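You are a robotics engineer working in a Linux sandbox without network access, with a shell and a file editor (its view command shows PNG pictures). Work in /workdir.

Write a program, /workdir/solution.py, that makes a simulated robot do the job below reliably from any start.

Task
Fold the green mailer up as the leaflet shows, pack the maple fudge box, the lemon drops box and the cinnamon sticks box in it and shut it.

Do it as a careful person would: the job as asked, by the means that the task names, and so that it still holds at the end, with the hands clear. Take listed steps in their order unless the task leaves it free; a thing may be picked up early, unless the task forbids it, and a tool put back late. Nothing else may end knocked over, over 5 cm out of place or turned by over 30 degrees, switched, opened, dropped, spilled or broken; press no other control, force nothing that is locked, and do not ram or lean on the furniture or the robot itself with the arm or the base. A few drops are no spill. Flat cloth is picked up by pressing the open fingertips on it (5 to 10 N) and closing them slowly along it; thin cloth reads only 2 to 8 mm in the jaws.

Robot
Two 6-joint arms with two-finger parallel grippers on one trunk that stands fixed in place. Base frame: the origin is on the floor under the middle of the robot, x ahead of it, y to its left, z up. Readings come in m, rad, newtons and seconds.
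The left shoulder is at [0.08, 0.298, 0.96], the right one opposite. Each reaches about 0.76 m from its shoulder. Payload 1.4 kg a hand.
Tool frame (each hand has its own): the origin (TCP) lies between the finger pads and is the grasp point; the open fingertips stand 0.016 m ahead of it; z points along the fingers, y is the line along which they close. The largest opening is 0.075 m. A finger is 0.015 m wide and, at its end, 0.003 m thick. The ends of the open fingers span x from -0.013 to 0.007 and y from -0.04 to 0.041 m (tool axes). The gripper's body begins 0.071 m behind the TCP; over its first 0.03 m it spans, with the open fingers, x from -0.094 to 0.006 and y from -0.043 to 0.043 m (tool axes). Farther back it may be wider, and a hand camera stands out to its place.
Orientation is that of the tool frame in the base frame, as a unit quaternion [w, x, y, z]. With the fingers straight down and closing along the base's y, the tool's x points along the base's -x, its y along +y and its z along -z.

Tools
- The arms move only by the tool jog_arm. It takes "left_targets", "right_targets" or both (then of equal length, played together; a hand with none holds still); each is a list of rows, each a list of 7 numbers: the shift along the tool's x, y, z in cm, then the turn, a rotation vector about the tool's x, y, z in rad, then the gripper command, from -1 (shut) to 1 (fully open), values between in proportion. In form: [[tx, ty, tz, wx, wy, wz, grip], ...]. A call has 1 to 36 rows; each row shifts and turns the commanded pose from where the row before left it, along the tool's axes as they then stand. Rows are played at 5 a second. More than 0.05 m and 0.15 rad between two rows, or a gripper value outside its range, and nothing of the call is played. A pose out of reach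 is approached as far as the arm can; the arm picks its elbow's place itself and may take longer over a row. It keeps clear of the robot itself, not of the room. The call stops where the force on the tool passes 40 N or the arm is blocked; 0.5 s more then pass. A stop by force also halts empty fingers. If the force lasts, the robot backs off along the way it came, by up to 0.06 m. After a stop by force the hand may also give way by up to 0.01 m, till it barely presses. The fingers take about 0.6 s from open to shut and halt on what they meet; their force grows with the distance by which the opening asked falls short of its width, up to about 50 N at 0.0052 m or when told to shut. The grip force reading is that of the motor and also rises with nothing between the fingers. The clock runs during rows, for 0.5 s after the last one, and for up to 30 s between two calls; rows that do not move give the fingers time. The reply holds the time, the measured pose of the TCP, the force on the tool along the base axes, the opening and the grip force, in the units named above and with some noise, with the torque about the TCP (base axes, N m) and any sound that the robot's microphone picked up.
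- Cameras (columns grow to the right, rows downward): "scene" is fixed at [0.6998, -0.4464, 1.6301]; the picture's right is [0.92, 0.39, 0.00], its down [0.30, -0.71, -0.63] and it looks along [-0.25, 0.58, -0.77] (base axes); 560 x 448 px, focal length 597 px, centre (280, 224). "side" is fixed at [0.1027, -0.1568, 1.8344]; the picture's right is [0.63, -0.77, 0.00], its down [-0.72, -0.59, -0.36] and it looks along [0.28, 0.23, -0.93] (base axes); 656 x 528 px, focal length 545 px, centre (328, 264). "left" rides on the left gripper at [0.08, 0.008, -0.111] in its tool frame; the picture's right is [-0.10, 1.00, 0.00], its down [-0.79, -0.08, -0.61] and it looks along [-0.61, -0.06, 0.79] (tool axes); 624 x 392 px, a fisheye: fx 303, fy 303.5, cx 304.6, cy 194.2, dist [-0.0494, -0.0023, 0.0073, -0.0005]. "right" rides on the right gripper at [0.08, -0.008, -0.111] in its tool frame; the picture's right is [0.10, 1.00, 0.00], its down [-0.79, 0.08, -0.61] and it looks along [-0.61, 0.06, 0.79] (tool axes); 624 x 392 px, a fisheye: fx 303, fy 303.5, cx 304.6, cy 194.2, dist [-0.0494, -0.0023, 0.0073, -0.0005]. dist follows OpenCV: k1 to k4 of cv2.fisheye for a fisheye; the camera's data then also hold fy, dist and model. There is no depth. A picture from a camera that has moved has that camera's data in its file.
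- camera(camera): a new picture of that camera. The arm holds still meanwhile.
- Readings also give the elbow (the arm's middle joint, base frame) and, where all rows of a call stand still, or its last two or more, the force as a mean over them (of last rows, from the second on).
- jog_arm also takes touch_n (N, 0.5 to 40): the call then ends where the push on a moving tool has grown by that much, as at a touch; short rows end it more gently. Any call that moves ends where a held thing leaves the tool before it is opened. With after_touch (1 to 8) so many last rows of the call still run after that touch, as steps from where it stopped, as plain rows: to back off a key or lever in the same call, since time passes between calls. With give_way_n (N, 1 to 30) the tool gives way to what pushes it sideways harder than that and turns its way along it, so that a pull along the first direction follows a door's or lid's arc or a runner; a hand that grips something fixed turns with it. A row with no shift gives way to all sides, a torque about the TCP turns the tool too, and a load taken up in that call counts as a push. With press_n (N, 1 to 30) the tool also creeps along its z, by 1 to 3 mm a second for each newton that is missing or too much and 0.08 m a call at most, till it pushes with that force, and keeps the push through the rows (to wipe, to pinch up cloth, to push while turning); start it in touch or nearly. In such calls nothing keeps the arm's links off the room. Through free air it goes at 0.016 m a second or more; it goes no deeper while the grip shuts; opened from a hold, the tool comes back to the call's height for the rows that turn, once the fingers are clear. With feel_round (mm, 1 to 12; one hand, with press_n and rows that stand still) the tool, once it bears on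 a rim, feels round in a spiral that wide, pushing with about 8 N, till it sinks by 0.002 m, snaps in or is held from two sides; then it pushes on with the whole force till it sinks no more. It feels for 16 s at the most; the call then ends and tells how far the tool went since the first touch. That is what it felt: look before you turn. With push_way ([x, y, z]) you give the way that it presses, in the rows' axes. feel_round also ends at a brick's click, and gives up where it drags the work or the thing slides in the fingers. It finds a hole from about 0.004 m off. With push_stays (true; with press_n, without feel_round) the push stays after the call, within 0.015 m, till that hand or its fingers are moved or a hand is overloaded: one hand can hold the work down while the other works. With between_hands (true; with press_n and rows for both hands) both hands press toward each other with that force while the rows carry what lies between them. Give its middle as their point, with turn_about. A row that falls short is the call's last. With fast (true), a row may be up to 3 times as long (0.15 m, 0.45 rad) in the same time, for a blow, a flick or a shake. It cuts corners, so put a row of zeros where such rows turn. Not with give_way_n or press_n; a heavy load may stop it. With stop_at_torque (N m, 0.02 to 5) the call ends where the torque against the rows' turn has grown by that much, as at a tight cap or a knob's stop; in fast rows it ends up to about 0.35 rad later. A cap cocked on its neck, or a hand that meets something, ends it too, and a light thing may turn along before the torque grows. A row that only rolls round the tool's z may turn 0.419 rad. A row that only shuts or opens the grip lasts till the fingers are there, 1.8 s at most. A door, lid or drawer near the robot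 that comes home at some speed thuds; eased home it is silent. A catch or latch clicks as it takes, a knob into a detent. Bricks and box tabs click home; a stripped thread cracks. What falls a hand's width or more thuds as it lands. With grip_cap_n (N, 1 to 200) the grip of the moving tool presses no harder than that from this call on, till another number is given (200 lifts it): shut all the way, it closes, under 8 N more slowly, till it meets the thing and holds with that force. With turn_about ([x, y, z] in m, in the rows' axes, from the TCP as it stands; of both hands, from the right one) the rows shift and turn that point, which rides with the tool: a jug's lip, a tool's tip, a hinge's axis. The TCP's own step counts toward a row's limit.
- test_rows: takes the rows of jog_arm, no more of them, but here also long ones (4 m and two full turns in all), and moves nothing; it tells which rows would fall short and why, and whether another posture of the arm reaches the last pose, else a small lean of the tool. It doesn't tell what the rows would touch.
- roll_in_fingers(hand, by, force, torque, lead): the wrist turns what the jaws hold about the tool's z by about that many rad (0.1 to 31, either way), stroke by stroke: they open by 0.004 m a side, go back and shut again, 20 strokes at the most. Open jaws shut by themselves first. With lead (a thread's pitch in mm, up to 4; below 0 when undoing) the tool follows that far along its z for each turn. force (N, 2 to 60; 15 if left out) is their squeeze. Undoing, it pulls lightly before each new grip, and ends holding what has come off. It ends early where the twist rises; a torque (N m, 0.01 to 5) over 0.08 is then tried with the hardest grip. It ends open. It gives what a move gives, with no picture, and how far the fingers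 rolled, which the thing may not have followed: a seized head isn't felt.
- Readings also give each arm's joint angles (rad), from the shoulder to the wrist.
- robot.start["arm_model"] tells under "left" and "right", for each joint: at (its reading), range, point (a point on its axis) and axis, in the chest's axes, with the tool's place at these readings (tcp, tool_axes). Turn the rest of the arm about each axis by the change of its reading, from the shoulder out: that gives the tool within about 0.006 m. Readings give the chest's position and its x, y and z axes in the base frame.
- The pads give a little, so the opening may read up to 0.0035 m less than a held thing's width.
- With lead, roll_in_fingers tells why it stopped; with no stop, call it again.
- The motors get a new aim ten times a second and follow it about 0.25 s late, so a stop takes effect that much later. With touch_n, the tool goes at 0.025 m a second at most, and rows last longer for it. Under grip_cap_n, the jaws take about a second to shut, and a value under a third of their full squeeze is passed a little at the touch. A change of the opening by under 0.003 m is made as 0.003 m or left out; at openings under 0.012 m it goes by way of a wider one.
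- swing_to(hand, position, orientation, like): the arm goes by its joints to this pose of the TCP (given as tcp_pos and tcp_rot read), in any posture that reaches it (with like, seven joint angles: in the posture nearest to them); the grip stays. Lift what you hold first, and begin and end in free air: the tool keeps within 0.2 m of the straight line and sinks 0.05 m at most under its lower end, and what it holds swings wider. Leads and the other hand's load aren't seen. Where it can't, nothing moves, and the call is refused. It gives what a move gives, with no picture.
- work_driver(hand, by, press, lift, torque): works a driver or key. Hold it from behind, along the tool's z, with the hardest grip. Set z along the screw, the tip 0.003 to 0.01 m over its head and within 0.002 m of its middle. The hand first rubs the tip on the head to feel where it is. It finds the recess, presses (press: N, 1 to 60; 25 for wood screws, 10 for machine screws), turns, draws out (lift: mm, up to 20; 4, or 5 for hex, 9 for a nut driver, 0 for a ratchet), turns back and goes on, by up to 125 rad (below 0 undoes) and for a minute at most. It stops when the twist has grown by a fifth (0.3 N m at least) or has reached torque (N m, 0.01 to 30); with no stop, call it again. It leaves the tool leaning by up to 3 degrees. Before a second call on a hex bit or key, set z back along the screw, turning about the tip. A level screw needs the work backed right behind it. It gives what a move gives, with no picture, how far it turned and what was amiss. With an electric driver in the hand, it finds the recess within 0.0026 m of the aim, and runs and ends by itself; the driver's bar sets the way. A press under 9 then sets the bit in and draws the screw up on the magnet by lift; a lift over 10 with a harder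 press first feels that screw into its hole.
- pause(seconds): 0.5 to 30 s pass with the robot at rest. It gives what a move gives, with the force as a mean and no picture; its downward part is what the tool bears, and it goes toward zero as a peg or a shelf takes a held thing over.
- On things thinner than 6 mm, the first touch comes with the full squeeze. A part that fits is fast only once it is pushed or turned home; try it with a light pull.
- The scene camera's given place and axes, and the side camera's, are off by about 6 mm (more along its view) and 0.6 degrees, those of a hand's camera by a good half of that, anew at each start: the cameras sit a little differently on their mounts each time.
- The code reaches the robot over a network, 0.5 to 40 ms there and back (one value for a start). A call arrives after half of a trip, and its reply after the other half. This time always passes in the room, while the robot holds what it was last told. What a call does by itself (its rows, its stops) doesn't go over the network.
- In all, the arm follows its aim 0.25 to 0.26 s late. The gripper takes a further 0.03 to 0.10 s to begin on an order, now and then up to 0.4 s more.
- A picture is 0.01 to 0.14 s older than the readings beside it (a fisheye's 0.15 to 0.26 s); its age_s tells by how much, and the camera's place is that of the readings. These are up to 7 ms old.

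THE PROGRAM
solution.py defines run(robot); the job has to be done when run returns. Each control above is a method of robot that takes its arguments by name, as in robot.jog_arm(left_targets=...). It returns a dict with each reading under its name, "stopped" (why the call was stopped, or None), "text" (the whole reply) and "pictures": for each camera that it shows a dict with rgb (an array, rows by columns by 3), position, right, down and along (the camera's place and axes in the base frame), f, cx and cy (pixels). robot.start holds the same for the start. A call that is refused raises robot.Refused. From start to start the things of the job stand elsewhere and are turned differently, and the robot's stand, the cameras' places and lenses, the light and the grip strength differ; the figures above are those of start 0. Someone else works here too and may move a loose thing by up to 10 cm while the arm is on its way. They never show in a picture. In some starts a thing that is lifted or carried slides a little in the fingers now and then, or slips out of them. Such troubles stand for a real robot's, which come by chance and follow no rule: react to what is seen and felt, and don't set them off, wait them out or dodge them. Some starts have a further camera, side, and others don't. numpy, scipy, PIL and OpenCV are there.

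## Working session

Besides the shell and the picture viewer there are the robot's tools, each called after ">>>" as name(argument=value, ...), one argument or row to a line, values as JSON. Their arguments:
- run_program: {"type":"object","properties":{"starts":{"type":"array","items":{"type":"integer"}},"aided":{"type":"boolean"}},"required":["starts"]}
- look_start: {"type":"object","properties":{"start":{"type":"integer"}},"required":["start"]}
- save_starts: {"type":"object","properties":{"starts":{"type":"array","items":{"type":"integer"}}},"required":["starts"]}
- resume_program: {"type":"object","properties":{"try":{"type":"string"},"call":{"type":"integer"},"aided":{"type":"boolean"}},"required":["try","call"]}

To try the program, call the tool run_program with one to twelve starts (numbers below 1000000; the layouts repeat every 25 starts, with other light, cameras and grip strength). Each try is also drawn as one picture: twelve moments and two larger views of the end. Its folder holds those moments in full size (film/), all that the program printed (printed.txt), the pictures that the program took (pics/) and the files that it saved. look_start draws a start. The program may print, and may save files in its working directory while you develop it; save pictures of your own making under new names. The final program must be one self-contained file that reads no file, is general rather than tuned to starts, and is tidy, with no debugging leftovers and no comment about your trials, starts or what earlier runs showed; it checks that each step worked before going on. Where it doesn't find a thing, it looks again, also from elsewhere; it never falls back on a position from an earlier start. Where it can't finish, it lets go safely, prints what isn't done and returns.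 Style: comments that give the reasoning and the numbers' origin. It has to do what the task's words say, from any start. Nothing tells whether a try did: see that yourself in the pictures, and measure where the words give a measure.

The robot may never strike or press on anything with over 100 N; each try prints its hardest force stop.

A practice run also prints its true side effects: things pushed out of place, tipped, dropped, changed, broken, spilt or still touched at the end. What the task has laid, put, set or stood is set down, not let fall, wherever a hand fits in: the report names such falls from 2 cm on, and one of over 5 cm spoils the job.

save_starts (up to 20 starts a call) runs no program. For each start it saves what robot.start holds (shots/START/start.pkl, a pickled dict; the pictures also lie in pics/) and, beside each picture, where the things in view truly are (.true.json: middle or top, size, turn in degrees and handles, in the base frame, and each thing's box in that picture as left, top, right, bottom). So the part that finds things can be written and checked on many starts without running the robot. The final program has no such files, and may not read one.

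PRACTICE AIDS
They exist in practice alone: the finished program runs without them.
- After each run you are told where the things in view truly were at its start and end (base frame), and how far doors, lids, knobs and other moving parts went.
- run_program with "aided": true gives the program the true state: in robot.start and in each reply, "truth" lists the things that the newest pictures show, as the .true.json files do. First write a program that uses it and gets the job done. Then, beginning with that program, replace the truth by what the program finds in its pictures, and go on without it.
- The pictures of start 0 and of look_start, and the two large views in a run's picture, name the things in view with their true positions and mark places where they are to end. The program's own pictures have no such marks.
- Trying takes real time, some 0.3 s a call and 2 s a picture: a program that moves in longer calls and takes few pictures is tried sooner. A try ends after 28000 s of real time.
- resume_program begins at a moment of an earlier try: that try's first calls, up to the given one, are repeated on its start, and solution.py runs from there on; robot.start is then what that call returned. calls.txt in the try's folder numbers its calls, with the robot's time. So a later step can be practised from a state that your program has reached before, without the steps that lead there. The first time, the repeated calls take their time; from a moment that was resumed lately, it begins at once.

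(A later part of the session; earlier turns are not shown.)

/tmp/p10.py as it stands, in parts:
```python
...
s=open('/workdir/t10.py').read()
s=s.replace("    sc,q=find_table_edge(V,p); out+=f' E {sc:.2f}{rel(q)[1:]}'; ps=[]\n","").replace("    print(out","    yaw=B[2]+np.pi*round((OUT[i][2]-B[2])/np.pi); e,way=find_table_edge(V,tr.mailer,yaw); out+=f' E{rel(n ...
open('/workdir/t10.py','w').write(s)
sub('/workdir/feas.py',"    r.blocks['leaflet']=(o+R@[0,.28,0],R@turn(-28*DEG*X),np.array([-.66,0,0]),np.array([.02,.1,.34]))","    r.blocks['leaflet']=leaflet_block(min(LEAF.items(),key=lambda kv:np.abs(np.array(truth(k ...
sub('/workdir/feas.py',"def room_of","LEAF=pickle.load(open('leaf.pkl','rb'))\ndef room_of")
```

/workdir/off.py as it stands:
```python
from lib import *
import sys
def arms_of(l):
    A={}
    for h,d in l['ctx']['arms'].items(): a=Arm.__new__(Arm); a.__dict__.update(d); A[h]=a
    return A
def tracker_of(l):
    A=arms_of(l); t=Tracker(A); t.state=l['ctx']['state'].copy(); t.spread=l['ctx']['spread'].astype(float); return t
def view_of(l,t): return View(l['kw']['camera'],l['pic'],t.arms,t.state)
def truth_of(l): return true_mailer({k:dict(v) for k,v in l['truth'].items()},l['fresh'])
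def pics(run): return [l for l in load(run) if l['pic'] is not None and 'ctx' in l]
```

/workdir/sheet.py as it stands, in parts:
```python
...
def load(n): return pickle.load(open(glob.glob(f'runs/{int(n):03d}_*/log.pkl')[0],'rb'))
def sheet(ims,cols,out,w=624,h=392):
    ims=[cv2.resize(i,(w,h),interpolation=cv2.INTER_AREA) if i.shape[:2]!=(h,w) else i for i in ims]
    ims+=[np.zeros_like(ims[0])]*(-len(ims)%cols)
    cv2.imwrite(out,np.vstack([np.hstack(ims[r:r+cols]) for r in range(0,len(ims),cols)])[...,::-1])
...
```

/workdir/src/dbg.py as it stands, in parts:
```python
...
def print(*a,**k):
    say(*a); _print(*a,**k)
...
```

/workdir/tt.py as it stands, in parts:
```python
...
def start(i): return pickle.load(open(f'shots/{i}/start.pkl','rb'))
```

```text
truly, parts that move: green mailer back wall turns from 90 (shut) to 0 (open) degrees: -0 at the start, -0 to -0 on the way, -0 at the end; green mailer right back ear turns from 90 (shut) to 0 (open) degrees: 0 at the start, 0 to 0 on the way, 0 at the end; green mailer right outer wall turns from 90 (shut) to 0 (open) degrees: -0 at the start, -0 to -0 on the way, -0 at the end; green mailer lid turns from 90 (shut) to 0 (open) degrees: -0 at the start, -0 to -0 on the way, -0 at the end; green mailer right lid wing turns from 90 (shut) to 0 (open) degrees: 0 at the start, 0 to 0 on the way, 0 at the end; green mailer right wall top turns from 90 (shut) to 0 (open) degrees: 0 at the start, 0 to 0 on the way, 0 at the end; green mailer front wall turns from 90 (shut) to 0 (open) degrees: 0 at the start, 0 to 0 on the way, 0 at the end; green mailer left back ear turns from 90 (shut) to 0 (open) degrees: 0 at the start, 0 to 0 on the way, 0 at the end
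survey 3.22 [np.float64(1.81), np.float64(1.74), np.float64(2.33)]
fingers left True
fingers right True
FAILED no hand has room to look
calls 30 wall 44

start 3: the program ran to its end; ended at 70 s after 37 calls; force stops 0; side effects: none; picture: runs/059_start3/film.png
truly, at the start (base frame, m): green mailer middle [0.318, 0.235, 0.751], turned -44.0 degrees; maple fudge box middle [0.511, -0.098, 0.774], turned -45.0 degrees; green mailer inside top [0.321, 0.238, 0.753], turned -44.0 degrees; lemon drops box middle [0.573, -0.035, 0.774], turned -45.0 degrees; cinnamon sticks box middle [0.635, 0.027, 0.774], turned -45.0 degrees; green mailer back wall middle [0.382, 0.301, 0.751], turned to -0.0 degrees (shut 90.0, open 0.0); green mailer front wall middle [0.254, 0.169, 0.751], turned to 0.0 degrees (shut 90.0, open 0.0); green mailer right outer wall middle [0.411, 0.145, 0.751], turned to -0.0 degrees (shut 90.0, open 0.0); green mailer left outer wall middle [0.225, 0.325, 0.751], turned to -0.0 degrees (shut 90.0, open 0.0); green mailer right back ear middle [0.464, 0.22, 0.751], turned to 0.0 degrees (shut 90.0, open 0.0); green mailer left back ear middle [0.298, 0.38, 0.751], turned to 0.0 degrees (shut 90.0, open 0.0); green mailer right front ear middle [0.338, 0.09, 0.751], turned to -0.0 degrees (shut 90.0, open 0.0); green mailer left front ear middle [0.172, 0.25, 0.751], turned to -0.0 degrees (shut 90.0, open 0.0); green mailer right wall top middle [0.439, 0.118, 0.751], turned to 0.0 degrees (shut 90.0, open 0.0); green mailer left wall top middle [0.197, 0.352, 0.751], turned to 0.0 degrees (shut 90.0, open 0.0); green mailer lid middle [0.445, 0.366, 0.751], turned to -0.0 degrees (shut 90.0, open 0.0)
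truly, at the end (base frame, m): green mailer middle [0.318, 0.235, 0.751], turned -44.0 degrees; maple fudge box middle [0.511, -0.098, 0.774], turned -45.0 degrees; green mailer inside top [0.321, 0.238, 0.753], turned -44.0 degrees; lemon drops box middle [0.573, -0.035, 0.774], turned -45.0 degrees; cinnamon sticks box middle [0.635, 0.027, 0.774], turned -45.0 degrees; green mailer left inner wall middle [0.17, 0.378, 0.751], turned to 0.0 degrees (shut 90.0, open 0.0); green mailer left back ear middle [0.298, 0.38, 0.751], turned to 0.0 degrees (shut 90.0, open 0.0); green mailer left wall top middle [0.197, 0.352, 0.751], turned to 0.0 degrees (shut 90.0, open 0.0); green mailer left lid wing middle [0.367, 0.441, 0.751], turned to 0.0 degrees (shut 90.0, open 0.0); green mailer left outer wall middle [0.225, 0.325, 0.751], turned to -0.0 degrees (shut 90.0, open 0.0); green mailer left front ear middle [0.172, 0.25, 0.751], turned to -0.0 degrees (shut 90.0, open 0.0); green mailer back wall middle [0.382, 0.301, 0.751], turned to -0.0 degrees (shut 90.0, open 0.0); green mailer lid middle [0.445, 0.366, 0.751], turned to -0.0 degrees (shut 90.0, open 0.0); green mailer tuck flap middle [0.505, 0.429, 0.751], turned to -0.0 degrees (shut 90.0, open 0.0)
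truly, parts that move: green mailer back wall turns from 90 (shut) to 0 (open) degrees: -0 at the start, -0 to -0 on the way, -0 at the end; green mailer front wall turns from 90 (shut) to 0 (open) degrees: 0 at the start, 0 to 0 on the way, 0 at the end; green mailer right outer wall turns from 90 (shut) to 0 (open) degrees: -0 at the start, -0 to -0 on the way, -0 at the end; green mailer left outer wall turns from 90 (shut) to 0 (open) degrees: -0 at the start, -0 to -0 on the way, -0 at the end; green mailer right back ear turns from 90 (shut) to 0 (open) degrees: 0 at the start, 0 to 0 on the way, 0 at the end; green mailer left back ear turns from 90 (shut) to 0 (open) degrees: 0 at the start, 0 to 0 on the way, 0 at the end; green mailer right front ear turns from 90 (shut) to 0 (open) degrees: -0 at the start, -0 to -0 on the way, -0 at the end; green mailer left front ear turns from 90 (shut) to 0 (open) degrees: -0 at the start, -0 to -0 on the way, -0 at the end
survey 1.96 [np.float64(2.11), np.float64(2.73), np.float64(3.88)]
fingers left True
fingers right True
calls 37 wall 47

start 4: the program ran to its end; ended at 72 s after 37 calls; force stops 0; side effects: none; picture: runs/059_start4/film.png
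truly, at the start (base frame, m): green mailer middle [0.417, -0.141, 0.751], turned -80.0 degrees; maple fudge box middle [0.342, -0.53, 0.774], turned -90.0 degrees; green mailer inside top [0.421, -0.141, 0.753], turned -80.0 degrees; lemon drops box middle [0.43, -0.53, 0.774], turned -90.0 degrees; cinnamon sticks box middle [0.518, -0.53, 0.774], turned -90.0 degrees; green mailer left front ear middle [0.308, -0.043, 0.751], turned to -0.0 degrees (shut 90.0, open 0.0); green mailer right front ear middle [0.347, -0.27, 0.751], turned to -0.0 degrees (shut 90.0, open 0.0); green mailer left wall top middle [0.388, 0.024, 0.751], turned to 0.0 degrees (shut 90.0, open 0.0); green mailer left outer wall middle [0.395, -0.014, 0.751], turned to -0.0 degrees (shut 90.0, open 0.0); green mailer left inner wall middle [0.382, 0.062, 0.751], turned to 0.0 degrees (shut 90.0, open 0.0); green mailer front wall middle [0.327, -0.157, 0.751], turned to 0.0 degrees (shut 90.0, open 0.0); green mailer right outer wall middle [0.439, -0.268, 0.751], turned to -0.0 degrees (shut 90.0, open 0.0); green mailer right wall top middle [0.446, -0.307, 0.751], turned to 0.0 degrees (shut 90.0, open 0.0); green mailer right inner wall middle [0.452, -0.344, 0.751], turned to 0.0 degrees (shut 90.0, open 0.0); green mailer left back ear middle [0.487, -0.012, 0.751], turned to 0.0 degrees (shut 90.0, open 0.0); green mailer back wall middle [0.508, -0.126, 0.751], turned to -0.0 degrees (shut 90.0, open 0.0)
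truly, at the end (base frame, m): green mailer middle [0.417, -0.141, 0.751], turned -80.0 degrees; maple fudge box middle [0.342, -0.53, 0.774], turned -90.0 degrees; green mailer inside top [0.421, -0.141, 0.753], turned -80.0 degrees; lemon drops box middle [0.43, -0.53, 0.774], turned -90.0 degrees; cinnamon sticks box middle [0.518, -0.53, 0.774], turned -90.0 degrees; presents board middle [0.43, -0.53, 0.758], turned -90.0 degrees; blue gym shorts middle [0.47, 0.498, 0.785], its own corners (two of the hem, then the upper outer ends) [[0.501, 0.541, 0.755], [0.403, 0.521, 0.755], [0.404, 0.559, 0.774], [0.48, 0.608, 0.756]], the middle of its top edge [0.384, 0.496, 0.807], 21% lying open; shallow washing basket middle [0.46, 0.49, 0.772], turned 0.0 degrees; green mailer right front ear middle [0.347, -0.27, 0.751], turned to -0.0 degrees (shut 90.0, open 0.0); green mailer right inner wall middle [0.452, -0.344, 0.751], turned to 0.0 degrees (shut 90.0, open 0.0); green mailer right wall top middle [0.446, -0.307, 0.751], turned to 0.0 degrees (shut 90.0, open 0.0)
truly, parts that move: green mailer left front ear turns from 90 (shut) to 0 (open) degrees: -0 at the start, -0 to -0 on the way, -0 at the end; green mailer right front ear turns from 90 (shut) to 0 (open) degrees: -0 at the start, -0 to -0 on the way, -0 at the end; green mailer left wall top turns from 90 (shut) to 0 (open) degrees: 0 at the start, 0 to 0 on the way, 0 at the end; green mailer left outer wall turns from 90 (shut) to 0 (open) degrees: -0 at the start, -0 to -0 on the way, -0 at the end; green mailer left inner wall turns from 90 (shut) to 0 (open) degrees: 0 at the start, 0 to 0 on the way, 0 at the end; green mailer front wall turns from 90 (shut) to 0 (open) degrees: 0 at the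 start, 0 to 0 on the way, 0 at the end; green mailer right outer wall turns from 90 (shut) to 0 (open) degrees: -0 at the start, -0 to -0 on the way, -0 at the end; green mailer right wall top turns from 90 (shut) to 0 (open) degrees: 0 at the start, 0 to 0 on the way, 0 at the end
survey 4.07 [np.float64(2.17), np.float64(3.27), np.float64(4.25)]
fingers left True
fingers right True
calls 37 wall 60

start 5: the program ran to its end; ended at 67 s after 37 calls; force stops 0; side effects: none; picture: runs/059_start5/film.png
truly, at the start (base frame, m): green mailer middle [0.312, 0.151, 0.751], turned -65.0 degrees; maple fudge box middle [0.51, -0.168, 0.774], turned -45.0 degrees; green mailer inside top [0.316, 0.152, 0.753], turned -65.0 degrees; lemon drops box middle [0.573, -0.106, 0.774], turned -45.0 degrees; cinnamon sticks box middle [0.635, -0.044, 0.774], turned -45.0 degrees; green mailer back wall middle [0.395, 0.19, 0.751], turned to -0.0 degrees (shut 90.0, open 0.0); green mailer left back ear middle [0.345, 0.293, 0.751], turned to 0.0 degrees (shut 90.0, open 0.0); green mailer left outer wall middle [0.257, 0.267, 0.751], turned to -0.0 degrees (shut 90.0, open 0.0); green mailer lid middle [0.477, 0.228, 0.751], turned to -0.0 degrees (shut 90.0, open 0.0); green mailer front wall middle [0.229, 0.112, 0.751], turned to 0.0 degrees (shut 90.0, open 0.0); green mailer left wall top middle [0.24, 0.303, 0.751], turned to 0.0 degrees (shut 90.0, open 0.0); green mailer right back ear middle [0.443, 0.085, 0.751], turned to 0.0 degrees (shut 90.0, open 0.0); green mailer left lid wing middle [0.43, 0.326, 0.751], turned to 0.0 degrees (shut 90.0, open 0.0); green mailer right outer wall middle [0.367, 0.034, 0.751], turned to -0.0 degrees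 (shut 90.0, open 0.0); green mailer left front ear middle [0.181, 0.216, 0.751], turned to -0.0 degrees (shut 90.0, open 0.0); green mailer left inner wall middle [0.224, 0.337, 0.751], turned to 0.0 degrees (shut 90.0, open 0.0)
truly, at the end (base frame, m): green mailer middle [0.312, 0.151, 0.751], turned -65.0 degrees; maple fudge box middle [0.51, -0.168, 0.774], turned -45.0 degrees; green mailer inside top [0.316, 0.152, 0.753], turned -65.0 degrees; lemon drops box middle [0.573, -0.106, 0.774], turned -45.0 degrees; cinnamon sticks box middle [0.635, -0.044, 0.774], turned -45.0 degrees; green mailer left inner wall middle [0.224, 0.337, 0.751], turned to 0.0 degrees (shut 90.0, open 0.0); green mailer left wall top middle [0.24, 0.303, 0.751], turned to 0.0 degrees (shut 90.0, open 0.0); green mailer left outer wall middle [0.257, 0.267, 0.751], turned to -0.0 degrees (shut 90.0, open 0.0); green mailer left back ear middle [0.345, 0.293, 0.751], turned to 0.0 degrees (shut 90.0, open 0.0); green mailer left lid wing middle [0.43, 0.326, 0.751], turned to 0.0 degrees (shut 90.0, open 0.0); green mailer left front ear middle [0.181, 0.216, 0.751], turned to -0.0 degrees (shut 90.0, open 0.0)
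truly, parts that move: green mailer back wall turns from 90 (shut) to 0 (open) degrees: -0 at the start, -0 to -0 on the way, -0 at the end; green mailer left back ear turns from 90 (shut) to 0 (open) degrees: 0 at the start, 0 to 0 on the way, 0 at the end; green mailer left outer wall turns from 90 (shut) to 0 (open) degrees: -0 at the start, -0 to -0 on the way, -0 at the end; green mailer lid turns from 90 (shut) to 0 (open) degrees: -0 at the start, -0 to -0 on the way, -0 at the end; green mailer front wall turns from 90 (shut) to 0 (open) degrees: 0 at the start, 0 to 0 on the way, 0 at the end; green mailer left wall top turns from 90 (shut) to 0 (open) degrees: 0 at the start, 0 to 0 on the way, 0 at the end; green mailer right back ear turns from 90 (shut) to 0 (open) degrees: 0 at the start, 0 to 0 on the way, 0 at the end; green mailer left lid wing turns from 90 (shut) to 0 (open) degrees: 0 at the start, 0 to 0 on the way, 0 at the end
survey 3.65 [np.float64(2.32), np.float64(2.61), np.float64(3.71)]
fingers left True
fingers right True
calls 37 wall 45

start 6: the program ran to its end; ended at 73 s after 37 calls; force stops 0; side effects: none; picture: runs/059_start6/film.png
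truly, at the start (base frame, m): green mailer middle [0.353, 0.23, 0.751], turned -42.0 degrees; maple fudge box middle [0.581, -0.098, 0.774], turned -45.0 degrees; green mailer inside top [0.356, 0.233, 0.753], turned -42.0 degrees; lemon drops box middle [0.643, -0.035, 0.774], turned -45.0 degrees; cinnamon sticks box middle [0.706, 0.027, 0.774], turned -45.0 degrees; green mailer front wall middle [0.292, 0.162, 0.751], turned to 0.0 degrees (shut 90.0, open 0.0); green mailer left front ear middle [0.207, 0.241, 0.751], turned to -0.0 degrees (shut 90.0, open 0.0); green mailer right front ear middle [0.378, 0.086, 0.751], turned to -0.0 degrees (shut 90.0, open 0.0); green mailer left outer wall middle [0.258, 0.317, 0.751], turned to -0.0 degrees (shut 90.0, open 0.0); green mailer right outer wall middle [0.449, 0.143, 0.751], turned to -0.0 degrees (shut 90.0, open 0.0); green mailer back wall middle [0.415, 0.298, 0.751], turned to -0.0 degrees (shut 90.0, open 0.0); green mailer left wall top middle [0.229, 0.343, 0.751], turned to 0.0 degrees (shut 90.0, open 0.0); green mailer right wall top middle [0.478, 0.117, 0.751], turned to 0.0 degrees (shut 90.0, open 0.0); green mailer left back ear middle [0.329, 0.375, 0.751], turned to 0.0 degrees (shut 90.0, open 0.0); green mailer right back ear middle [0.499, 0.22, 0.751], turned to 0.0 degrees (shut 90.0, open 0.0); green mailer left inner wall middle [0.201, 0.369, 0.751], turned to 0.0 degrees (shut 90.0, open 0.0)
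truly, at the end (base frame, m): green mailer middle [0.353, 0.23, 0.751], turned -42.0 degrees; maple fudge box middle [0.581, -0.098, 0.774], turned -45.0 degrees; green mailer inside top [0.356, 0.233, 0.753], turned -42.0 degrees; lemon drops box middle [0.643, -0.035, 0.774], turned -45.0 degrees; cinnamon sticks box middle [0.706, 0.027, 0.774], turned -45.0 degrees; green mailer left inner wall middle [0.201, 0.369, 0.751], turned to 0.0 degrees (shut 90.0, open 0.0); green mailer left wall top middle [0.229, 0.343, 0.751], turned to 0.0 degrees (shut 90.0, open 0.0); green mailer left back ear middle [0.329, 0.375, 0.751], turned to 0.0 degrees (shut 90.0, open 0.0); green mailer left outer wall middle [0.258, 0.317, 0.751], turned to -0.0 degrees (shut 90.0, open 0.0); green mailer left lid wing middle [0.396, 0.438, 0.751], turned to 0.0 degrees (shut 90.0, open 0.0); green mailer left front ear middle [0.207, 0.241, 0.751], turned to -0.0 degrees (shut 90.0, open 0.0); green mailer back wall middle [0.415, 0.298, 0.751], turned to -0.0 degrees (shut 90.0, open 0.0); green mailer lid middle [0.476, 0.365, 0.751], turned to -0.0 degrees (shut 90.0, open 0.0)
truly, parts that move: green mailer front wall turns from 90 (shut) to 0 (open) degrees: 0 at the start, 0 to 0 on the way, 0 at the end; green mailer left front ear turns from 90 (shut) to 0 (open) degrees: -0 at the start, -0 to -0 on the way, -0 at the end; green mailer right front ear turns from 90 (shut) to 0 (open) degrees: -0 at the start, -0 to -0 on the way, -0 at the end; green mailer left outer wall turns from 90 (shut) to 0 (open) degrees: -0 at the start, -0 to -0 on the way, -0 at the end; green mailer right outer wall turns from 90 (shut) to 0 (open) degrees: -0 at the start, -0 to -0 on the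 way, -0 at the end; green mailer back wall turns from 90 (shut) to 0 (open) degrees: -0 at the start, -0 to -0 on the way, -0 at the end; green mailer left wall top turns from 90 (shut) to 0 (open) degrees: 0 at the start, 0 to 0 on the way, 0 at the end; green mailer right wall top turns from 90 (shut) to 0 (open) degrees: 0 at the start, 0 to 0 on the way, 0 at the end
survey 3.5 [np.float64(1.91), np.float64(2.33), np.float64(3.82)]
fingers left True
fingers right True
calls 37 wall 49

start 7: the program ran to its end; ended at 68 s after 37 calls; force stops 0; side effects: none; picture: runs/059_start7/film.png
truly, at the start (base frame, m): green mailer middle [0.385, 0.273, 0.751], turned -49.0 degrees; maple fudge box middle [0.581, -0.027, 0.774], turned -45.0 degrees; green mailer inside top [0.388, 0.276, 0.753], turned -49.0 degrees; lemon drops box middle [0.643, 0.035, 0.774], turned -45.0 degrees; cinnamon sticks box middle [0.706, 0.097, 0.774], turned -45.0 degrees; green mailer front wall middle [0.316, 0.213, 0.751], turned to 0.0 degrees (shut 90.0, open 0.0); green mailer left front ear middle [0.241, 0.3, 0.751], turned to -0.0 degrees (shut 90.0, open 0.0); green mailer left outer wall middle [0.3, 0.37, 0.751], turned to -0.0 degrees (shut 90.0, open 0.0); green mailer right front ear middle [0.393, 0.127, 0.751], turned to -0.0 degrees (shut 90.0, open 0.0); green mailer right outer wall middle [0.47, 0.176, 0.751], turned to -0.0 degrees (shut 90.0, open 0.0); green mailer left wall top middle [0.275, 0.4, 0.751], turned to 0.0 degrees (shut 90.0, open 0.0); green mailer back wall middle [0.454, 0.334, 0.751], turned to -0.0 degrees (shut 90.0, open 0.0); green mailer left back ear middle [0.378, 0.419, 0.751], turned to 0.0 degrees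 (shut 90.0, open 0.0); green mailer right wall top middle [0.496, 0.147, 0.751], turned to 0.0 degrees (shut 90.0, open 0.0); green mailer left inner wall middle [0.25, 0.428, 0.751], turned to 0.0 degrees (shut 90.0, open 0.0); green mailer right back ear middle [0.529, 0.246, 0.751], turned to 0.0 degrees (shut 90.0, open 0.0)
truly, at the end (base frame, m): green mailer middle [0.385, 0.273, 0.751], turned -49.0 degrees; maple fudge box middle [0.581, -0.027, 0.774], turned -45.0 degrees; green mailer inside top [0.388, 0.276, 0.753], turned -49.0 degrees; lemon drops box middle [0.643, 0.035, 0.774], turned -45.0 degrees; cinnamon sticks box middle [0.706, 0.097, 0.774], turned -45.0 degrees; green mailer left inner wall middle [0.25, 0.428, 0.751], turned to 0.0 degrees (shut 90.0, open 0.0); green mailer left wall top middle [0.275, 0.4, 0.751], turned to 0.0 degrees (shut 90.0, open 0.0); green mailer left outer wall middle [0.3, 0.37, 0.751], turned to -0.0 degrees (shut 90.0, open 0.0); green mailer left back ear middle [0.378, 0.419, 0.751], turned to 0.0 degrees (shut 90.0, open 0.0); green mailer left front ear middle [0.241, 0.3, 0.751], turned to -0.0 degrees (shut 90.0, open 0.0); green mailer left lid wing middle [0.451, 0.474, 0.751], turned to 0.0 degrees (shut 90.0, open 0.0); green mailer back wall middle [0.454, 0.334, 0.751], turned to -0.0 degrees (shut 90.0, open 0.0); green mailer front wall middle [0.316, 0.213, 0.751], turned to 0.0 degrees (shut 90.0, open 0.0)
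truly, parts that move: green mailer front wall turns from 90 (shut) to 0 (open) degrees: 0 at the start, 0 to 0 on the way, 0 at the end; green mailer left front ear turns from 90 (shut) to 0 (open) degrees: -0 at the start, -0 to -0 on the way, -0 at the end; green mailer left outer wall turns from 90 (shut) to 0 (open) degrees: -0 at the start, -0 to -0 on the way, -0 at the end; green mailer right front ear turns from 90 (shut) to 0 (open) degrees: -0 at the start, -0 to -0 on the way, -0 at the end; green mailer right outer wall turns from 90 (shut) to 0 (open) degrees: -0 at the start, -0 to -0 on the way, -0 at the end; green mailer left wall top turns from 90 (shut) to 0 (open) degrees: 0 at the start, 0 to 0 on the way, 0 at the end; green mailer back wall turns from 90 (shut) to 0 (open) degrees: -0 at the start, -0 to -0 on the way, -0 at the end; green mailer left back ear turns from 90 (shut) to 0 (open) degrees: 0 at the start, 0 to 0 on the way, 0 at the end
survey 3.71 [np.float64(2.32), np.float64(2.49), np.float64(3.97)]
fingers left True
fingers right True
calls 37 wall 57

start 9: the program ran to its end; ended at 72 s after 37 calls; force stops 0; side effects: none; picture: runs/059_start9/film.png
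truly, at the start (base frame, m): green mailer middle [0.317, 0.04, 0.751], turned -82.0 degrees; maple fudge box middle [0.242, -0.38, 0.774], turned -90.0 degrees; green mailer inside top [0.321, 0.04, 0.753], turned -82.0 degrees; lemon drops box middle [0.33, -0.38, 0.774], turned -90.0 degrees; cinnamon sticks box middle [0.418, -0.38, 0.774], turned -90.0 degrees; green mailer front wall middle [0.226, 0.027, 0.751], turned to 0.0 degrees (shut 90.0, open 0.0); green mailer right front ear middle [0.244, -0.087, 0.751], turned to -0.0 degrees (shut 90.0, open 0.0); presents board middle [0.33, -0.38, 0.758], turned -90.0 degrees; green mailer right outer wall middle [0.335, -0.088, 0.751], turned to -0.0 degrees (shut 90.0, open 0.0); green mailer right wall top middle [0.341, -0.126, 0.751], turned to 0.0 degrees (shut 90.0, open 0.0); green mailer right back ear middle [0.423, -0.061, 0.751], turned to 0.0 degrees (shut 90.0, open 0.0); green mailer back wall middle [0.409, 0.053, 0.751], turned to -0.0 degrees (shut 90.0, open 0.0); green mailer right inner wall middle [0.346, -0.164, 0.751], turned to 0.0 degrees (shut 90.0, open 0.0); green mailer left front ear middle [0.211, 0.141, 0.751], turned to -0.0 degrees (shut 90.0, open 0.0); green mailer left outer wall middle [0.299, 0.168, 0.751], turned to -0.0 degrees (shut 90.0, open 0.0); green mailer left back ear middle [0.391, 0.167, 0.751], turned to 0.0 degrees (shut 90.0, open 0.0)
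truly, at the end (base frame, m): green mailer middle [0.317, 0.04, 0.751], turned -82.0 degrees; maple fudge box middle [0.242, -0.38, 0.774], turned -90.0 degrees; green mailer inside top [0.321, 0.04, 0.753], turned -82.0 degrees; lemon drops box middle [0.33, -0.38, 0.774], turned -90.0 degrees; cinnamon sticks box middle [0.418, -0.38, 0.774], turned -90.0 degrees; blue gym shorts middle [0.37, 0.648, 0.785], its own corners (two of the hem, then the upper outer ends) [[0.401, 0.691, 0.755], [0.303, 0.671, 0.755], [0.304, 0.709, 0.774], [0.38, 0.758, 0.756]], the middle of its top edge [0.284, 0.646, 0.807], 21% lying open; presents board middle [0.33, -0.38, 0.758], turned -90.0 degrees; shallow washing basket middle [0.36, 0.64, 0.772], turned 0.0 degrees; green mailer left inner wall middle [0.288, 0.244, 0.751], turned to 0.0 degrees (shut 90.0, open 0.0); green mailer left wall top middle [0.294, 0.206, 0.751], turned to 0.0 degrees (shut 90.0, open 0.0)
truly, parts that move: green mailer front wall turns from 90 (shut) to 0 (open) degrees: 0 at the start, 0 to 0 on the way, 0 at the end; green mailer right front ear turns from 90 (shut) to 0 (open) degrees: -0 at the start, -0 to -0 on the way, -0 at the end; green mailer right outer wall turns from 90 (shut) to 0 (open) degrees: -0 at the start, -0 to -0 on the way, -0 at the end; green mailer right wall top turns from 90 (shut) to 0 (open) degrees: 0 at the start, 0 to 0 on the way, 0 at the end; green mailer right back ear turns from 90 (shut) to 0 (open) degrees: 0 at the start, 0 to 0 on the way, 0 at the end; green mailer back wall turns from 90 (shut) to 0 (open) degrees: -0 at the start, -0 to -0 on the way, -0 at the end; green mailer right inner wall turns from 90 (shut) to 0 (open) degrees: 0 at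 the start, 0 to 0 on the way, 0 at the end; green mailer left front ear turns from 90 (shut) to 0 (open) degrees: -0 at the start, -0 to -0 on the way, -0 at the end
survey 4.45 [np.float64(1.07), np.float64(1.25), np.float64(2.98)]
fingers left True
fingers right True
calls 37 wall 61

start 11: the program ran to its end; ended at 71 s after 37 calls; force stops 0; side effects: none; picture: runs/059_start11/film.png
truly, at the start (base frame, m): green mailer middle [0.431, -0.176, 0.751], turned -81.0 degrees; maple fudge box middle [0.342, -0.53, 0.774], turned -90.0 degrees; green mailer inside top [0.435, -0.175, 0.753], turned -81.0 degrees; lemon drops box middle [0.43, -0.53, 0.774], turned -90.0 degrees; cinnamon sticks box middle [0.518, -0.53, 0.774], turned -90.0 degrees; green mailer left front ear middle [0.323, -0.077, 0.751], turned to -0.0 degrees (shut 90.0, open 0.0); green mailer left wall top middle [0.404, -0.01, 0.751], turned to 0.0 degrees (shut 90.0, open 0.0); green mailer left inner wall middle [0.397, 0.028, 0.751], turned to 0.0 degrees (shut 90.0, open 0.0); green mailer left outer wall middle [0.41, -0.048, 0.751], turned to -0.0 degrees (shut 90.0, open 0.0); green mailer front wall middle [0.34, -0.19, 0.751], turned to 0.0 degrees (shut 90.0, open 0.0); green mailer left back ear middle [0.502, -0.047, 0.751], turned to 0.0 degrees (shut 90.0, open 0.0); green mailer back wall middle [0.522, -0.161, 0.751], turned to -0.0 degrees (shut 90.0, open 0.0); green mailer right front ear middle [0.36, -0.304, 0.751], turned to -0.0 degrees (shut 90.0, open 0.0); presents board middle [0.43, -0.53, 0.758], turned -90.0 degrees; green mailer left lid wing middle [0.593, -0.039, 0.751], turned to 0.0 degrees (shut 90.0, open 0.0); green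 mailer right outer wall middle [0.452, -0.303, 0.751], turned to -0.0 degrees (shut 90.0, open 0.0)
truly, at the end (base frame, m): green mailer middle [0.431, -0.176, 0.751], turned -81.0 degrees; maple fudge box middle [0.342, -0.53, 0.774], turned -90.0 degrees; green mailer inside top [0.435, -0.175, 0.753], turned -81.0 degrees; lemon drops box middle [0.43, -0.53, 0.774], turned -90.0 degrees; cinnamon sticks box middle [0.518, -0.53, 0.774], turned -90.0 degrees; presents board middle [0.43, -0.53, 0.758], turned -90.0 degrees; blue gym shorts middle [0.47, 0.498, 0.785], its own corners (two of the hem, then the upper outer ends) [[0.501, 0.541, 0.755], [0.403, 0.521, 0.755], [0.404, 0.559, 0.774], [0.48, 0.608, 0.756]], the middle of its top edge [0.384, 0.496, 0.807], 21% lying open; green mailer right front ear middle [0.36, -0.304, 0.751], turned to -0.0 degrees (shut 90.0, open 0.0); shallow washing basket middle [0.46, 0.49, 0.772], turned 0.0 degrees; green mailer right inner wall middle [0.464, -0.379, 0.751], turned to 0.0 degrees (shut 90.0, open 0.0); green mailer right wall top middle [0.458, -0.341, 0.751], turned to 0.0 degrees (shut 90.0, open 0.0)
truly, parts that move: green mailer left front ear turns from 90 (shut) to 0 (open) degrees: -0 at the start, -0 to -0 on the way, -0 at the end; green mailer left wall top turns from 90 (shut) to 0 (open) degrees: 0 at the start, 0 to 0 on the way, 0 at the end; green mailer left inner wall turns from 90 (shut) to 0 (open) degrees: 0 at the start, 0 to 0 on the way, 0 at the end; green mailer left outer wall turns from 90 (shut) to 0 (open) degrees: -0 at the start, -0 to -0 on the way, -0 at the end; green mailer front wall turns from 90 (shut) to 0 (open) degrees: 0 at the start, 0 to 0 on the way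, 0 at the end; green mailer left back ear turns from 90 (shut) to 0 (open) degrees: 0 at the start, 0 to 0 on the way, 0 at the end; green mailer back wall turns from 90 (shut) to 0 (open) degrees: -0 at the start, -0 to -0 on the way, -0 at the end; green mailer right front ear turns from 90 (shut) to 0 (open) degrees: -0 at the start, -0 to -0 on the way, -0 at the end
survey 2.28 [np.float64(0.97), np.float64(2.33), np.float64(3.4)]
fingers left True
fingers right True
calls 37 wall 57

start 13: the program ran to its end; ended at 67 s after 37 calls; force stops 0; side effects: none; picture: runs/059_start13/film.png
truly, at the start (base frame, m): green mailer middle [0.28, 0.19, 0.751], turned -17.0 degrees; maple fudge box middle [0.475, -0.133, 0.774], turned -45.0 degrees; green mailer inside top [0.281, 0.194, 0.753], turned -17.0 degrees; lemon drops box middle [0.537, -0.071, 0.774], turned -45.0 degrees; cinnamon sticks box middle [0.6, -0.009, 0.774], turned -45.0 degrees; green mailer right outer wall middle [0.403, 0.153, 0.751], turned to -0.0 degrees (shut 90.0, open 0.0); green mailer right back ear middle [0.417, 0.244, 0.751], turned to 0.0 degrees (shut 90.0, open 0.0); green mailer back wall middle [0.307, 0.279, 0.751], turned to -0.0 degrees (shut 90.0, open 0.0); green mailer right wall top middle [0.441, 0.142, 0.751], turned to 0.0 degrees (shut 90.0, open 0.0); green mailer right front ear middle [0.364, 0.07, 0.751], turned to -0.0 degrees (shut 90.0, open 0.0); green mailer front wall middle [0.253, 0.103, 0.751], turned to 0.0 degrees (shut 90.0, open 0.0); green mailer right inner wall middle [0.477, 0.13, 0.751], turned to 0.0 degrees (shut 90.0, open 0.0); green mailer right lid wing middle [0.437, 0.333, 0.751], turned to 0.0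 degrees (shut 90.0, open 0.0); green mailer lid middle [0.333, 0.365, 0.751], turned to -0.0 degrees (shut 90.0, open 0.0); green mailer left back ear middle [0.196, 0.311, 0.751], turned to 0.0 degrees (shut 90.0, open 0.0); green mailer left outer wall middle [0.157, 0.228, 0.751], turned to -0.0 degrees (shut 90.0, open 0.0)
truly, at the end (base frame, m): green mailer middle [0.28, 0.19, 0.751], turned -17.0 degrees; maple fudge box middle [0.475, -0.133, 0.774], turned -45.0 degrees; green mailer inside top [0.281, 0.194, 0.753], turned -17.0 degrees; lemon drops box middle [0.537, -0.071, 0.774], turned -45.0 degrees; cinnamon sticks box middle [0.6, -0.009, 0.774], turned -45.0 degrees; green mailer left lid wing middle [0.229, 0.396, 0.751], turned to 0.0 degrees (shut 90.0, open 0.0); green mailer tuck flap middle [0.358, 0.448, 0.751], turned to -0.0 degrees (shut 90.0, open 0.0); green mailer lid middle [0.333, 0.365, 0.751], turned to -0.0 degrees (shut 90.0, open 0.0); green mailer left back ear middle [0.196, 0.311, 0.751], turned to 0.0 degrees (shut 90.0, open 0.0); green mailer back wall middle [0.307, 0.279, 0.751], turned to -0.0 degrees (shut 90.0, open 0.0); green mailer left wall top middle [0.119, 0.239, 0.751], turned to 0.0 degrees (shut 90.0, open 0.0); green mailer left outer wall middle [0.157, 0.228, 0.751], turned to -0.0 degrees (shut 90.0, open 0.0); green mailer right lid wing middle [0.437, 0.333, 0.751], turned to 0.0 degrees (shut 90.0, open 0.0); green mailer left inner wall middle [0.083, 0.25, 0.751], turned to 0.0 degrees (shut 90.0, open 0.0)
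truly, parts that move: green mailer right outer wall turns from 90 (shut) to 0 (open) degrees: -0 at the start, -0 to -0 on the way, -0 at the end; green mailer right back ear turns from 90 (shut) to 0 (open) degrees: 0 at the start, 0 to 0 on the way, 0 at the end; green mailer back wall turns from 90 (shut) to 0 (open) degrees: -0 at the start, -0 to -0 on the way, -0 at the end; green mailer right wall top turns from 90 (shut) to 0 (open) degrees: 0 at the start, 0 to 0 on the way, 0 at the end; green mailer right front ear turns from 90 (shut) to 0 (open) degrees: -0 at the start, -0 to -0 on the way, -0 at the end; green mailer front wall turns from 90 (shut) to 0 (open) degrees: 0 at the start, 0 to 0 on the way, 0 at the end; green mailer right inner wall turns from 90 (shut) to 0 (open) degrees: 0 at the start, 0 to 0 on the way, 0 at the end; green mailer right lid wing turns from 90 (shut) to 0 (open) degrees: 0 at the start, 0 to 0 on the way, 0 at the end
survey 3.93 [np.float64(2.19), np.float64(2.68), np.float64(2.72)]
fingers left True
fingers right True
calls 37 wall 46

start 23: the program ran to its end; ended at 73 s after 37 calls; force stops 0; side effects: none; picture: runs/059_start23/film.png
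truly, at the start (base frame, m): green mailer middle [0.388, 0.165, 0.751], turned -69.0 degrees; maple fudge box middle [0.546, -0.133, 0.774], turned -45.0 degrees; green mailer inside top [0.392, 0.166, 0.753], turned -69.0 degrees; lemon drops box middle [0.608, -0.071, 0.774], turned -45.0 degrees; cinnamon sticks box middle [0.67, -0.009, 0.774], turned -45.0 degrees; green mailer front wall middle [0.303, 0.132, 0.751], turned to 0.0 degrees (shut 90.0, open 0.0); green mailer left front ear middle [0.263, 0.24, 0.751], turned to -0.0 degrees (shut 90.0, open 0.0); green mailer right front ear middle [0.345, 0.025, 0.751], turned to -0.0 degrees (shut 90.0, open 0.0); green mailer left outer wall middle [0.342, 0.285, 0.751], turned to -0.0 degrees (shut 90.0, open 0.0); green mailer right outer wall middle [0.435, 0.044, 0.751], turned to -0.0 degrees (shut 90.0, open 0.0); green mailer back wall middle [0.474, 0.198, 0.751], turned to -0.0 degrees (shut 90.0, open 0.0); green mailer left wall top middle [0.328, 0.322, 0.751], turned to 0.0 degrees (shut 90.0, open 0.0); green mailer right wall top middle [0.448, 0.008, 0.751], turned to 0.0 degrees (shut 90.0, open 0.0); green mailer left back ear middle [0.432, 0.305, 0.751], turned to 0.0 degrees (shut 90.0, open 0.0); green mailer right back ear middle [0.514, 0.09, 0.751], turned to 0.0 degrees (shut 90.0, open 0.0); green mailer left inner wall middle [0.315, 0.357, 0.751], turned to 0.0 degrees (shut 90.0, open 0.0)
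truly, at the end (base frame, m): green mailer middle [0.388, 0.165, 0.751], turned -69.0 degrees; maple fudge box middle [0.546, -0.133, 0.774], turned -45.0 degrees; green mailer inside top [0.392, 0.166, 0.753], turned -69.0 degrees; lemon drops box middle [0.608, -0.071, 0.774], turned -45.0 degrees; cinnamon sticks box middle [0.67, -0.009, 0.774], turned -45.0 degrees; green mailer left inner wall middle [0.315, 0.357, 0.751], turned to 0.0 degrees (shut 90.0, open 0.0); green mailer left wall top middle [0.328, 0.322, 0.751], turned to 0.0 degrees (shut 90.0, open 0.0); green mailer left outer wall middle [0.342, 0.285, 0.751], turned to -0.0 degrees (shut 90.0, open 0.0); green mailer left front ear middle [0.263, 0.24, 0.751], turned to -0.0 degrees (shut 90.0, open 0.0); green mailer left back ear middle [0.432, 0.305, 0.751], turned to 0.0 degrees (shut 90.0, open 0.0)
truly, parts that move: green mailer front wall turns from 90 (shut) to 0 (open) degrees: 0 at the start, 0 to 0 on the way, 0 at the end; green mailer left front ear turns from 90 (shut) to 0 (open) degrees: -0 at the start, -0 to -0 on the way, -0 at the end; green mailer right front ear turns from 90 (shut) to 0 (open) degrees: -0 at the start, -0 to -0 on the way, -0 at the end; green mailer left outer wall turns from 90 (shut) to 0 (open) degrees: -0 at the start, -0 to -0 on the way, -0 at the end; green mailer right outer wall turns from 90 (shut) to 0 (open) degrees: -0 at the start, -0 to -0 on the way, -0 at the end; green mailer back wall turns from 90 (shut) to 0 (open) degrees: -0 at the start, -0 to -0 on the way, -0 at the end; green mailer left wall top turns from 90 (shut) to 0 (open) degrees: 0 at the start, 0 to 0 on the way, 0 at the end; green mailer right wall top turns from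 90 (shut) to 0 (open) degrees: 0 at the start, 0 to 0 on the way, 0 at the end
survey 3.99 [np.float64(2.0), np.float64(2.73), np.float64(3.7)]
fingers left True
fingers right True
calls 37 wall 59
```

```bash
cd /workdir; cat t6b.out; ls runs | tail -13
```

```text
2 (0.24,0.21,-25) | F FAIL l2 0s | A n1 l12 (0.29,0.16,2)k6Ln1 l12 (0.31,0.16,2)Ln1 l9 FAIL ?l8l11 (0.33,0.14,-102)Ln3 l-0l-3l10l10 (0.33,0.26,-70)L l12 43s | B (0.31,0.22,-78)L r2r3r7 3s | C (0.27,0.14,-78)Lr4r6l5 28s | D (0.31,0.14,-86)L r9l6r4l9 25s
058_start8
059_start0
059_start1
059_start11
059_start13
059_start2
059_start23
059_start3
059_start4
059_start5
059_start6
059_start7
059_start9
```

```bash
cd /workdir
cat > t1.py <<'E'
from off import *
import glob
for d in sorted(glob.glob('runs/059_*')):
    L=pickle.load(open(d+'/log.pkl','rb')); T=L[-1]['truth']
    print(d[9:],[(n,t.get('centre'),t.get('size')) for n,t in T.items() if 'mailer' not in n and 'box' not in n and 'presents' not in n], [l.split()[-3:] for l in open(d+'/notes.txt') if 'look' in l][-1])
L=pickle.load(open('runs/059_start9/log.pkl','rb')); ims=[l['pic']['rgb'] for l in L if l['pic'] is not None][:6]
W=np.vstack([np.hstack([cv2.resize(i,(500,380)) for i in ims[k:k+3]]) for k in (0,3)]); cv2.imwrite('v/s.png',W[...,::-1])
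E
python t1.py; cat sheet.py | head -12
```

```text
start0 [] ['[-15.2', '-2.2', '0.6]']
start1 [] ['[0.6', '-5.6', '-0.3]']
start11 [('blue gym shorts', [0.47, 0.498, 0.785], None), ('shallow washing basket', [0.46, 0.49, 0.772], [0.385, 0.28, 0.045])] ['[6.9', '-3.7', '-0.2]']
start13 [] ['[-1.4', '-6.2', '-0.7]']
start2 [] ['room', 'to', 'look']
start23 [] ['[0.2', '-3.5', '-1.1]']
start3 [] ['[-8.8', '0', '0.1]']
start4 [('blue gym shorts', [0.47, 0.498, 0.785], None), ('shallow washing basket', [0.46, 0.49, 0.772], [0.385, 0.28, 0.045])] ['[-3.3', '3', '0.3]']
start5 [] ['[-2.5', '-2.4', '0]']
start6 [] ['[-3.5', '-3.2', '-0.9]']
start7 [] ['[-10.9', '3.1', '0.5]']
start9 [('blue gym shorts', [0.37, 0.648, 0.785], None), ('shallow washing basket', [0.36, 0.64, 0.772], [0.385, 0.28, 0.045])] ['[0.2', '7', '0.9]']
import pickle,sys,numpy as np,cv2,glob
def load(n): return pickle.load(open(glob.glob(f'runs/{int(n):03d}_*/log.pkl')[0],'rb'))
def sheet(ims,cols,out,w=624,h=392):
    ims=[cv2.resize(i,(w,h),interpolation=cv2.INTER_AREA) if i.shape[:2]!=(h,w) else i for i in ims]
    ims+=[np.zeros_like(ims[0])]*(-len(ims)%cols)
    cv2.imwrite(out,np.vstack([np.hstack(ims[r:r+cols]) for r in range(0,len(ims),cols)])[...,::-1])
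if __name__=='__main__':
    L=[l for l in load(sys.argv[1]) if l['pic'] is not None]; print([(k,l['kw']['camera']) for k,l in enumerate(L)])
    idx=list(map(int,sys.argv[2:])) or range(len(L))
    sheet([cv2.putText(L[i]['pic']['rgb'].copy(),f"{i}:{L[i]['n']}",(4,20),0,0.6,(255,255,0),2) for i in idx],3 if len(idx)>4 else 2,'v/s.png')
```

View /workdir/v/s.png

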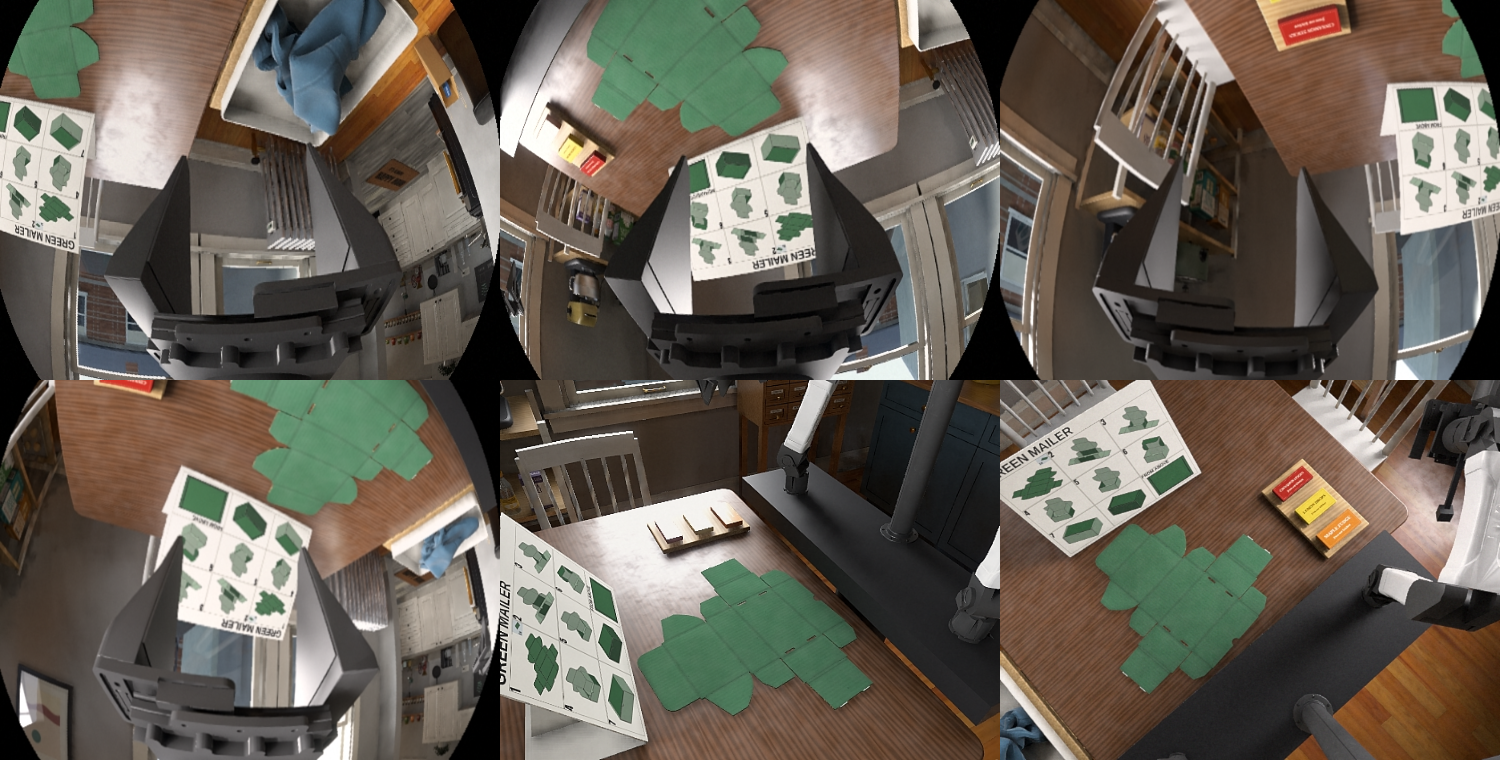

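```bash
cd /workdir && cat > t1.py <<'E'
from off import *
P=[l for l in pics(58) if l['ctx']['info'] and 'result' in l['ctx']['info']]
print([(l['n'],l['kw']['camera'][:2]) for l in P])
S=[l for l in P if l['n'] in (102,170,215,272,330,372,415,452,547)]
sheet([cv2.putText(l['pic']['rgb'].copy(),str(l['n']),(4,20),0,0.6,(255,255,0),2) for l in S],3,'v/s.png')
E
python t1.py
```

```text
[(58, 'sc'), (59, 'si'), (61, 'le'), (64, 'le'), (96, 'sc'), (97, 'si'), (99, 'le'), (102, 'le'), (115, 'sc'), (116, 'si'), (118, 'le'), (121, 'le'), (137, 'sc'), (138, 'si'), (140, 'le'), (143, 'le'), (164, 'sc'), (165, 'si'), (167, 'le'), (170, 'le'), (185, 'sc'), (186, 'si'), (188, 'le'), (191, 'le'), (209, 'sc'), (210, 'si'), (212, 'le'), (215, 'le'), (265, 'sc'), (266, 'si'), (268, 'ri'), (272, 'ri'), (324, 'sc'), (325, 'si'), (327, 'le'), (330, 'le'), (366, 'sc'), (367, 'si'), (369, 'le'), (372, 'le'), (409, 'sc'), (410, 'si'), (412, 'le'), (415, 'le'), (446, 'sc'), (447, 'si'), (449, 'le'), (452, 'le'), (465, 'sc'), (466, 'si'), (468, 'le'), (471, 'le'), (482, 'sc'), (483, 'si'), (485, 'le'), (488, 'le'), (541, 'sc'), (542, 'si'), (544, 'le'), (547, 'le'), (563, 'sc'), (564, 'si'), (566, 'le'), (570, 'le'), (606, 'sc'), (607, 'si'), (609, 'ri'), (613, 'ri'), (617, 'sc'), (618, 'si'), (621, 'ri'), (622, 'sc'), (623, 'si'), (626, 'ri'), (627, 'sc'), (628, 'si'), (631, 'ri')]
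```

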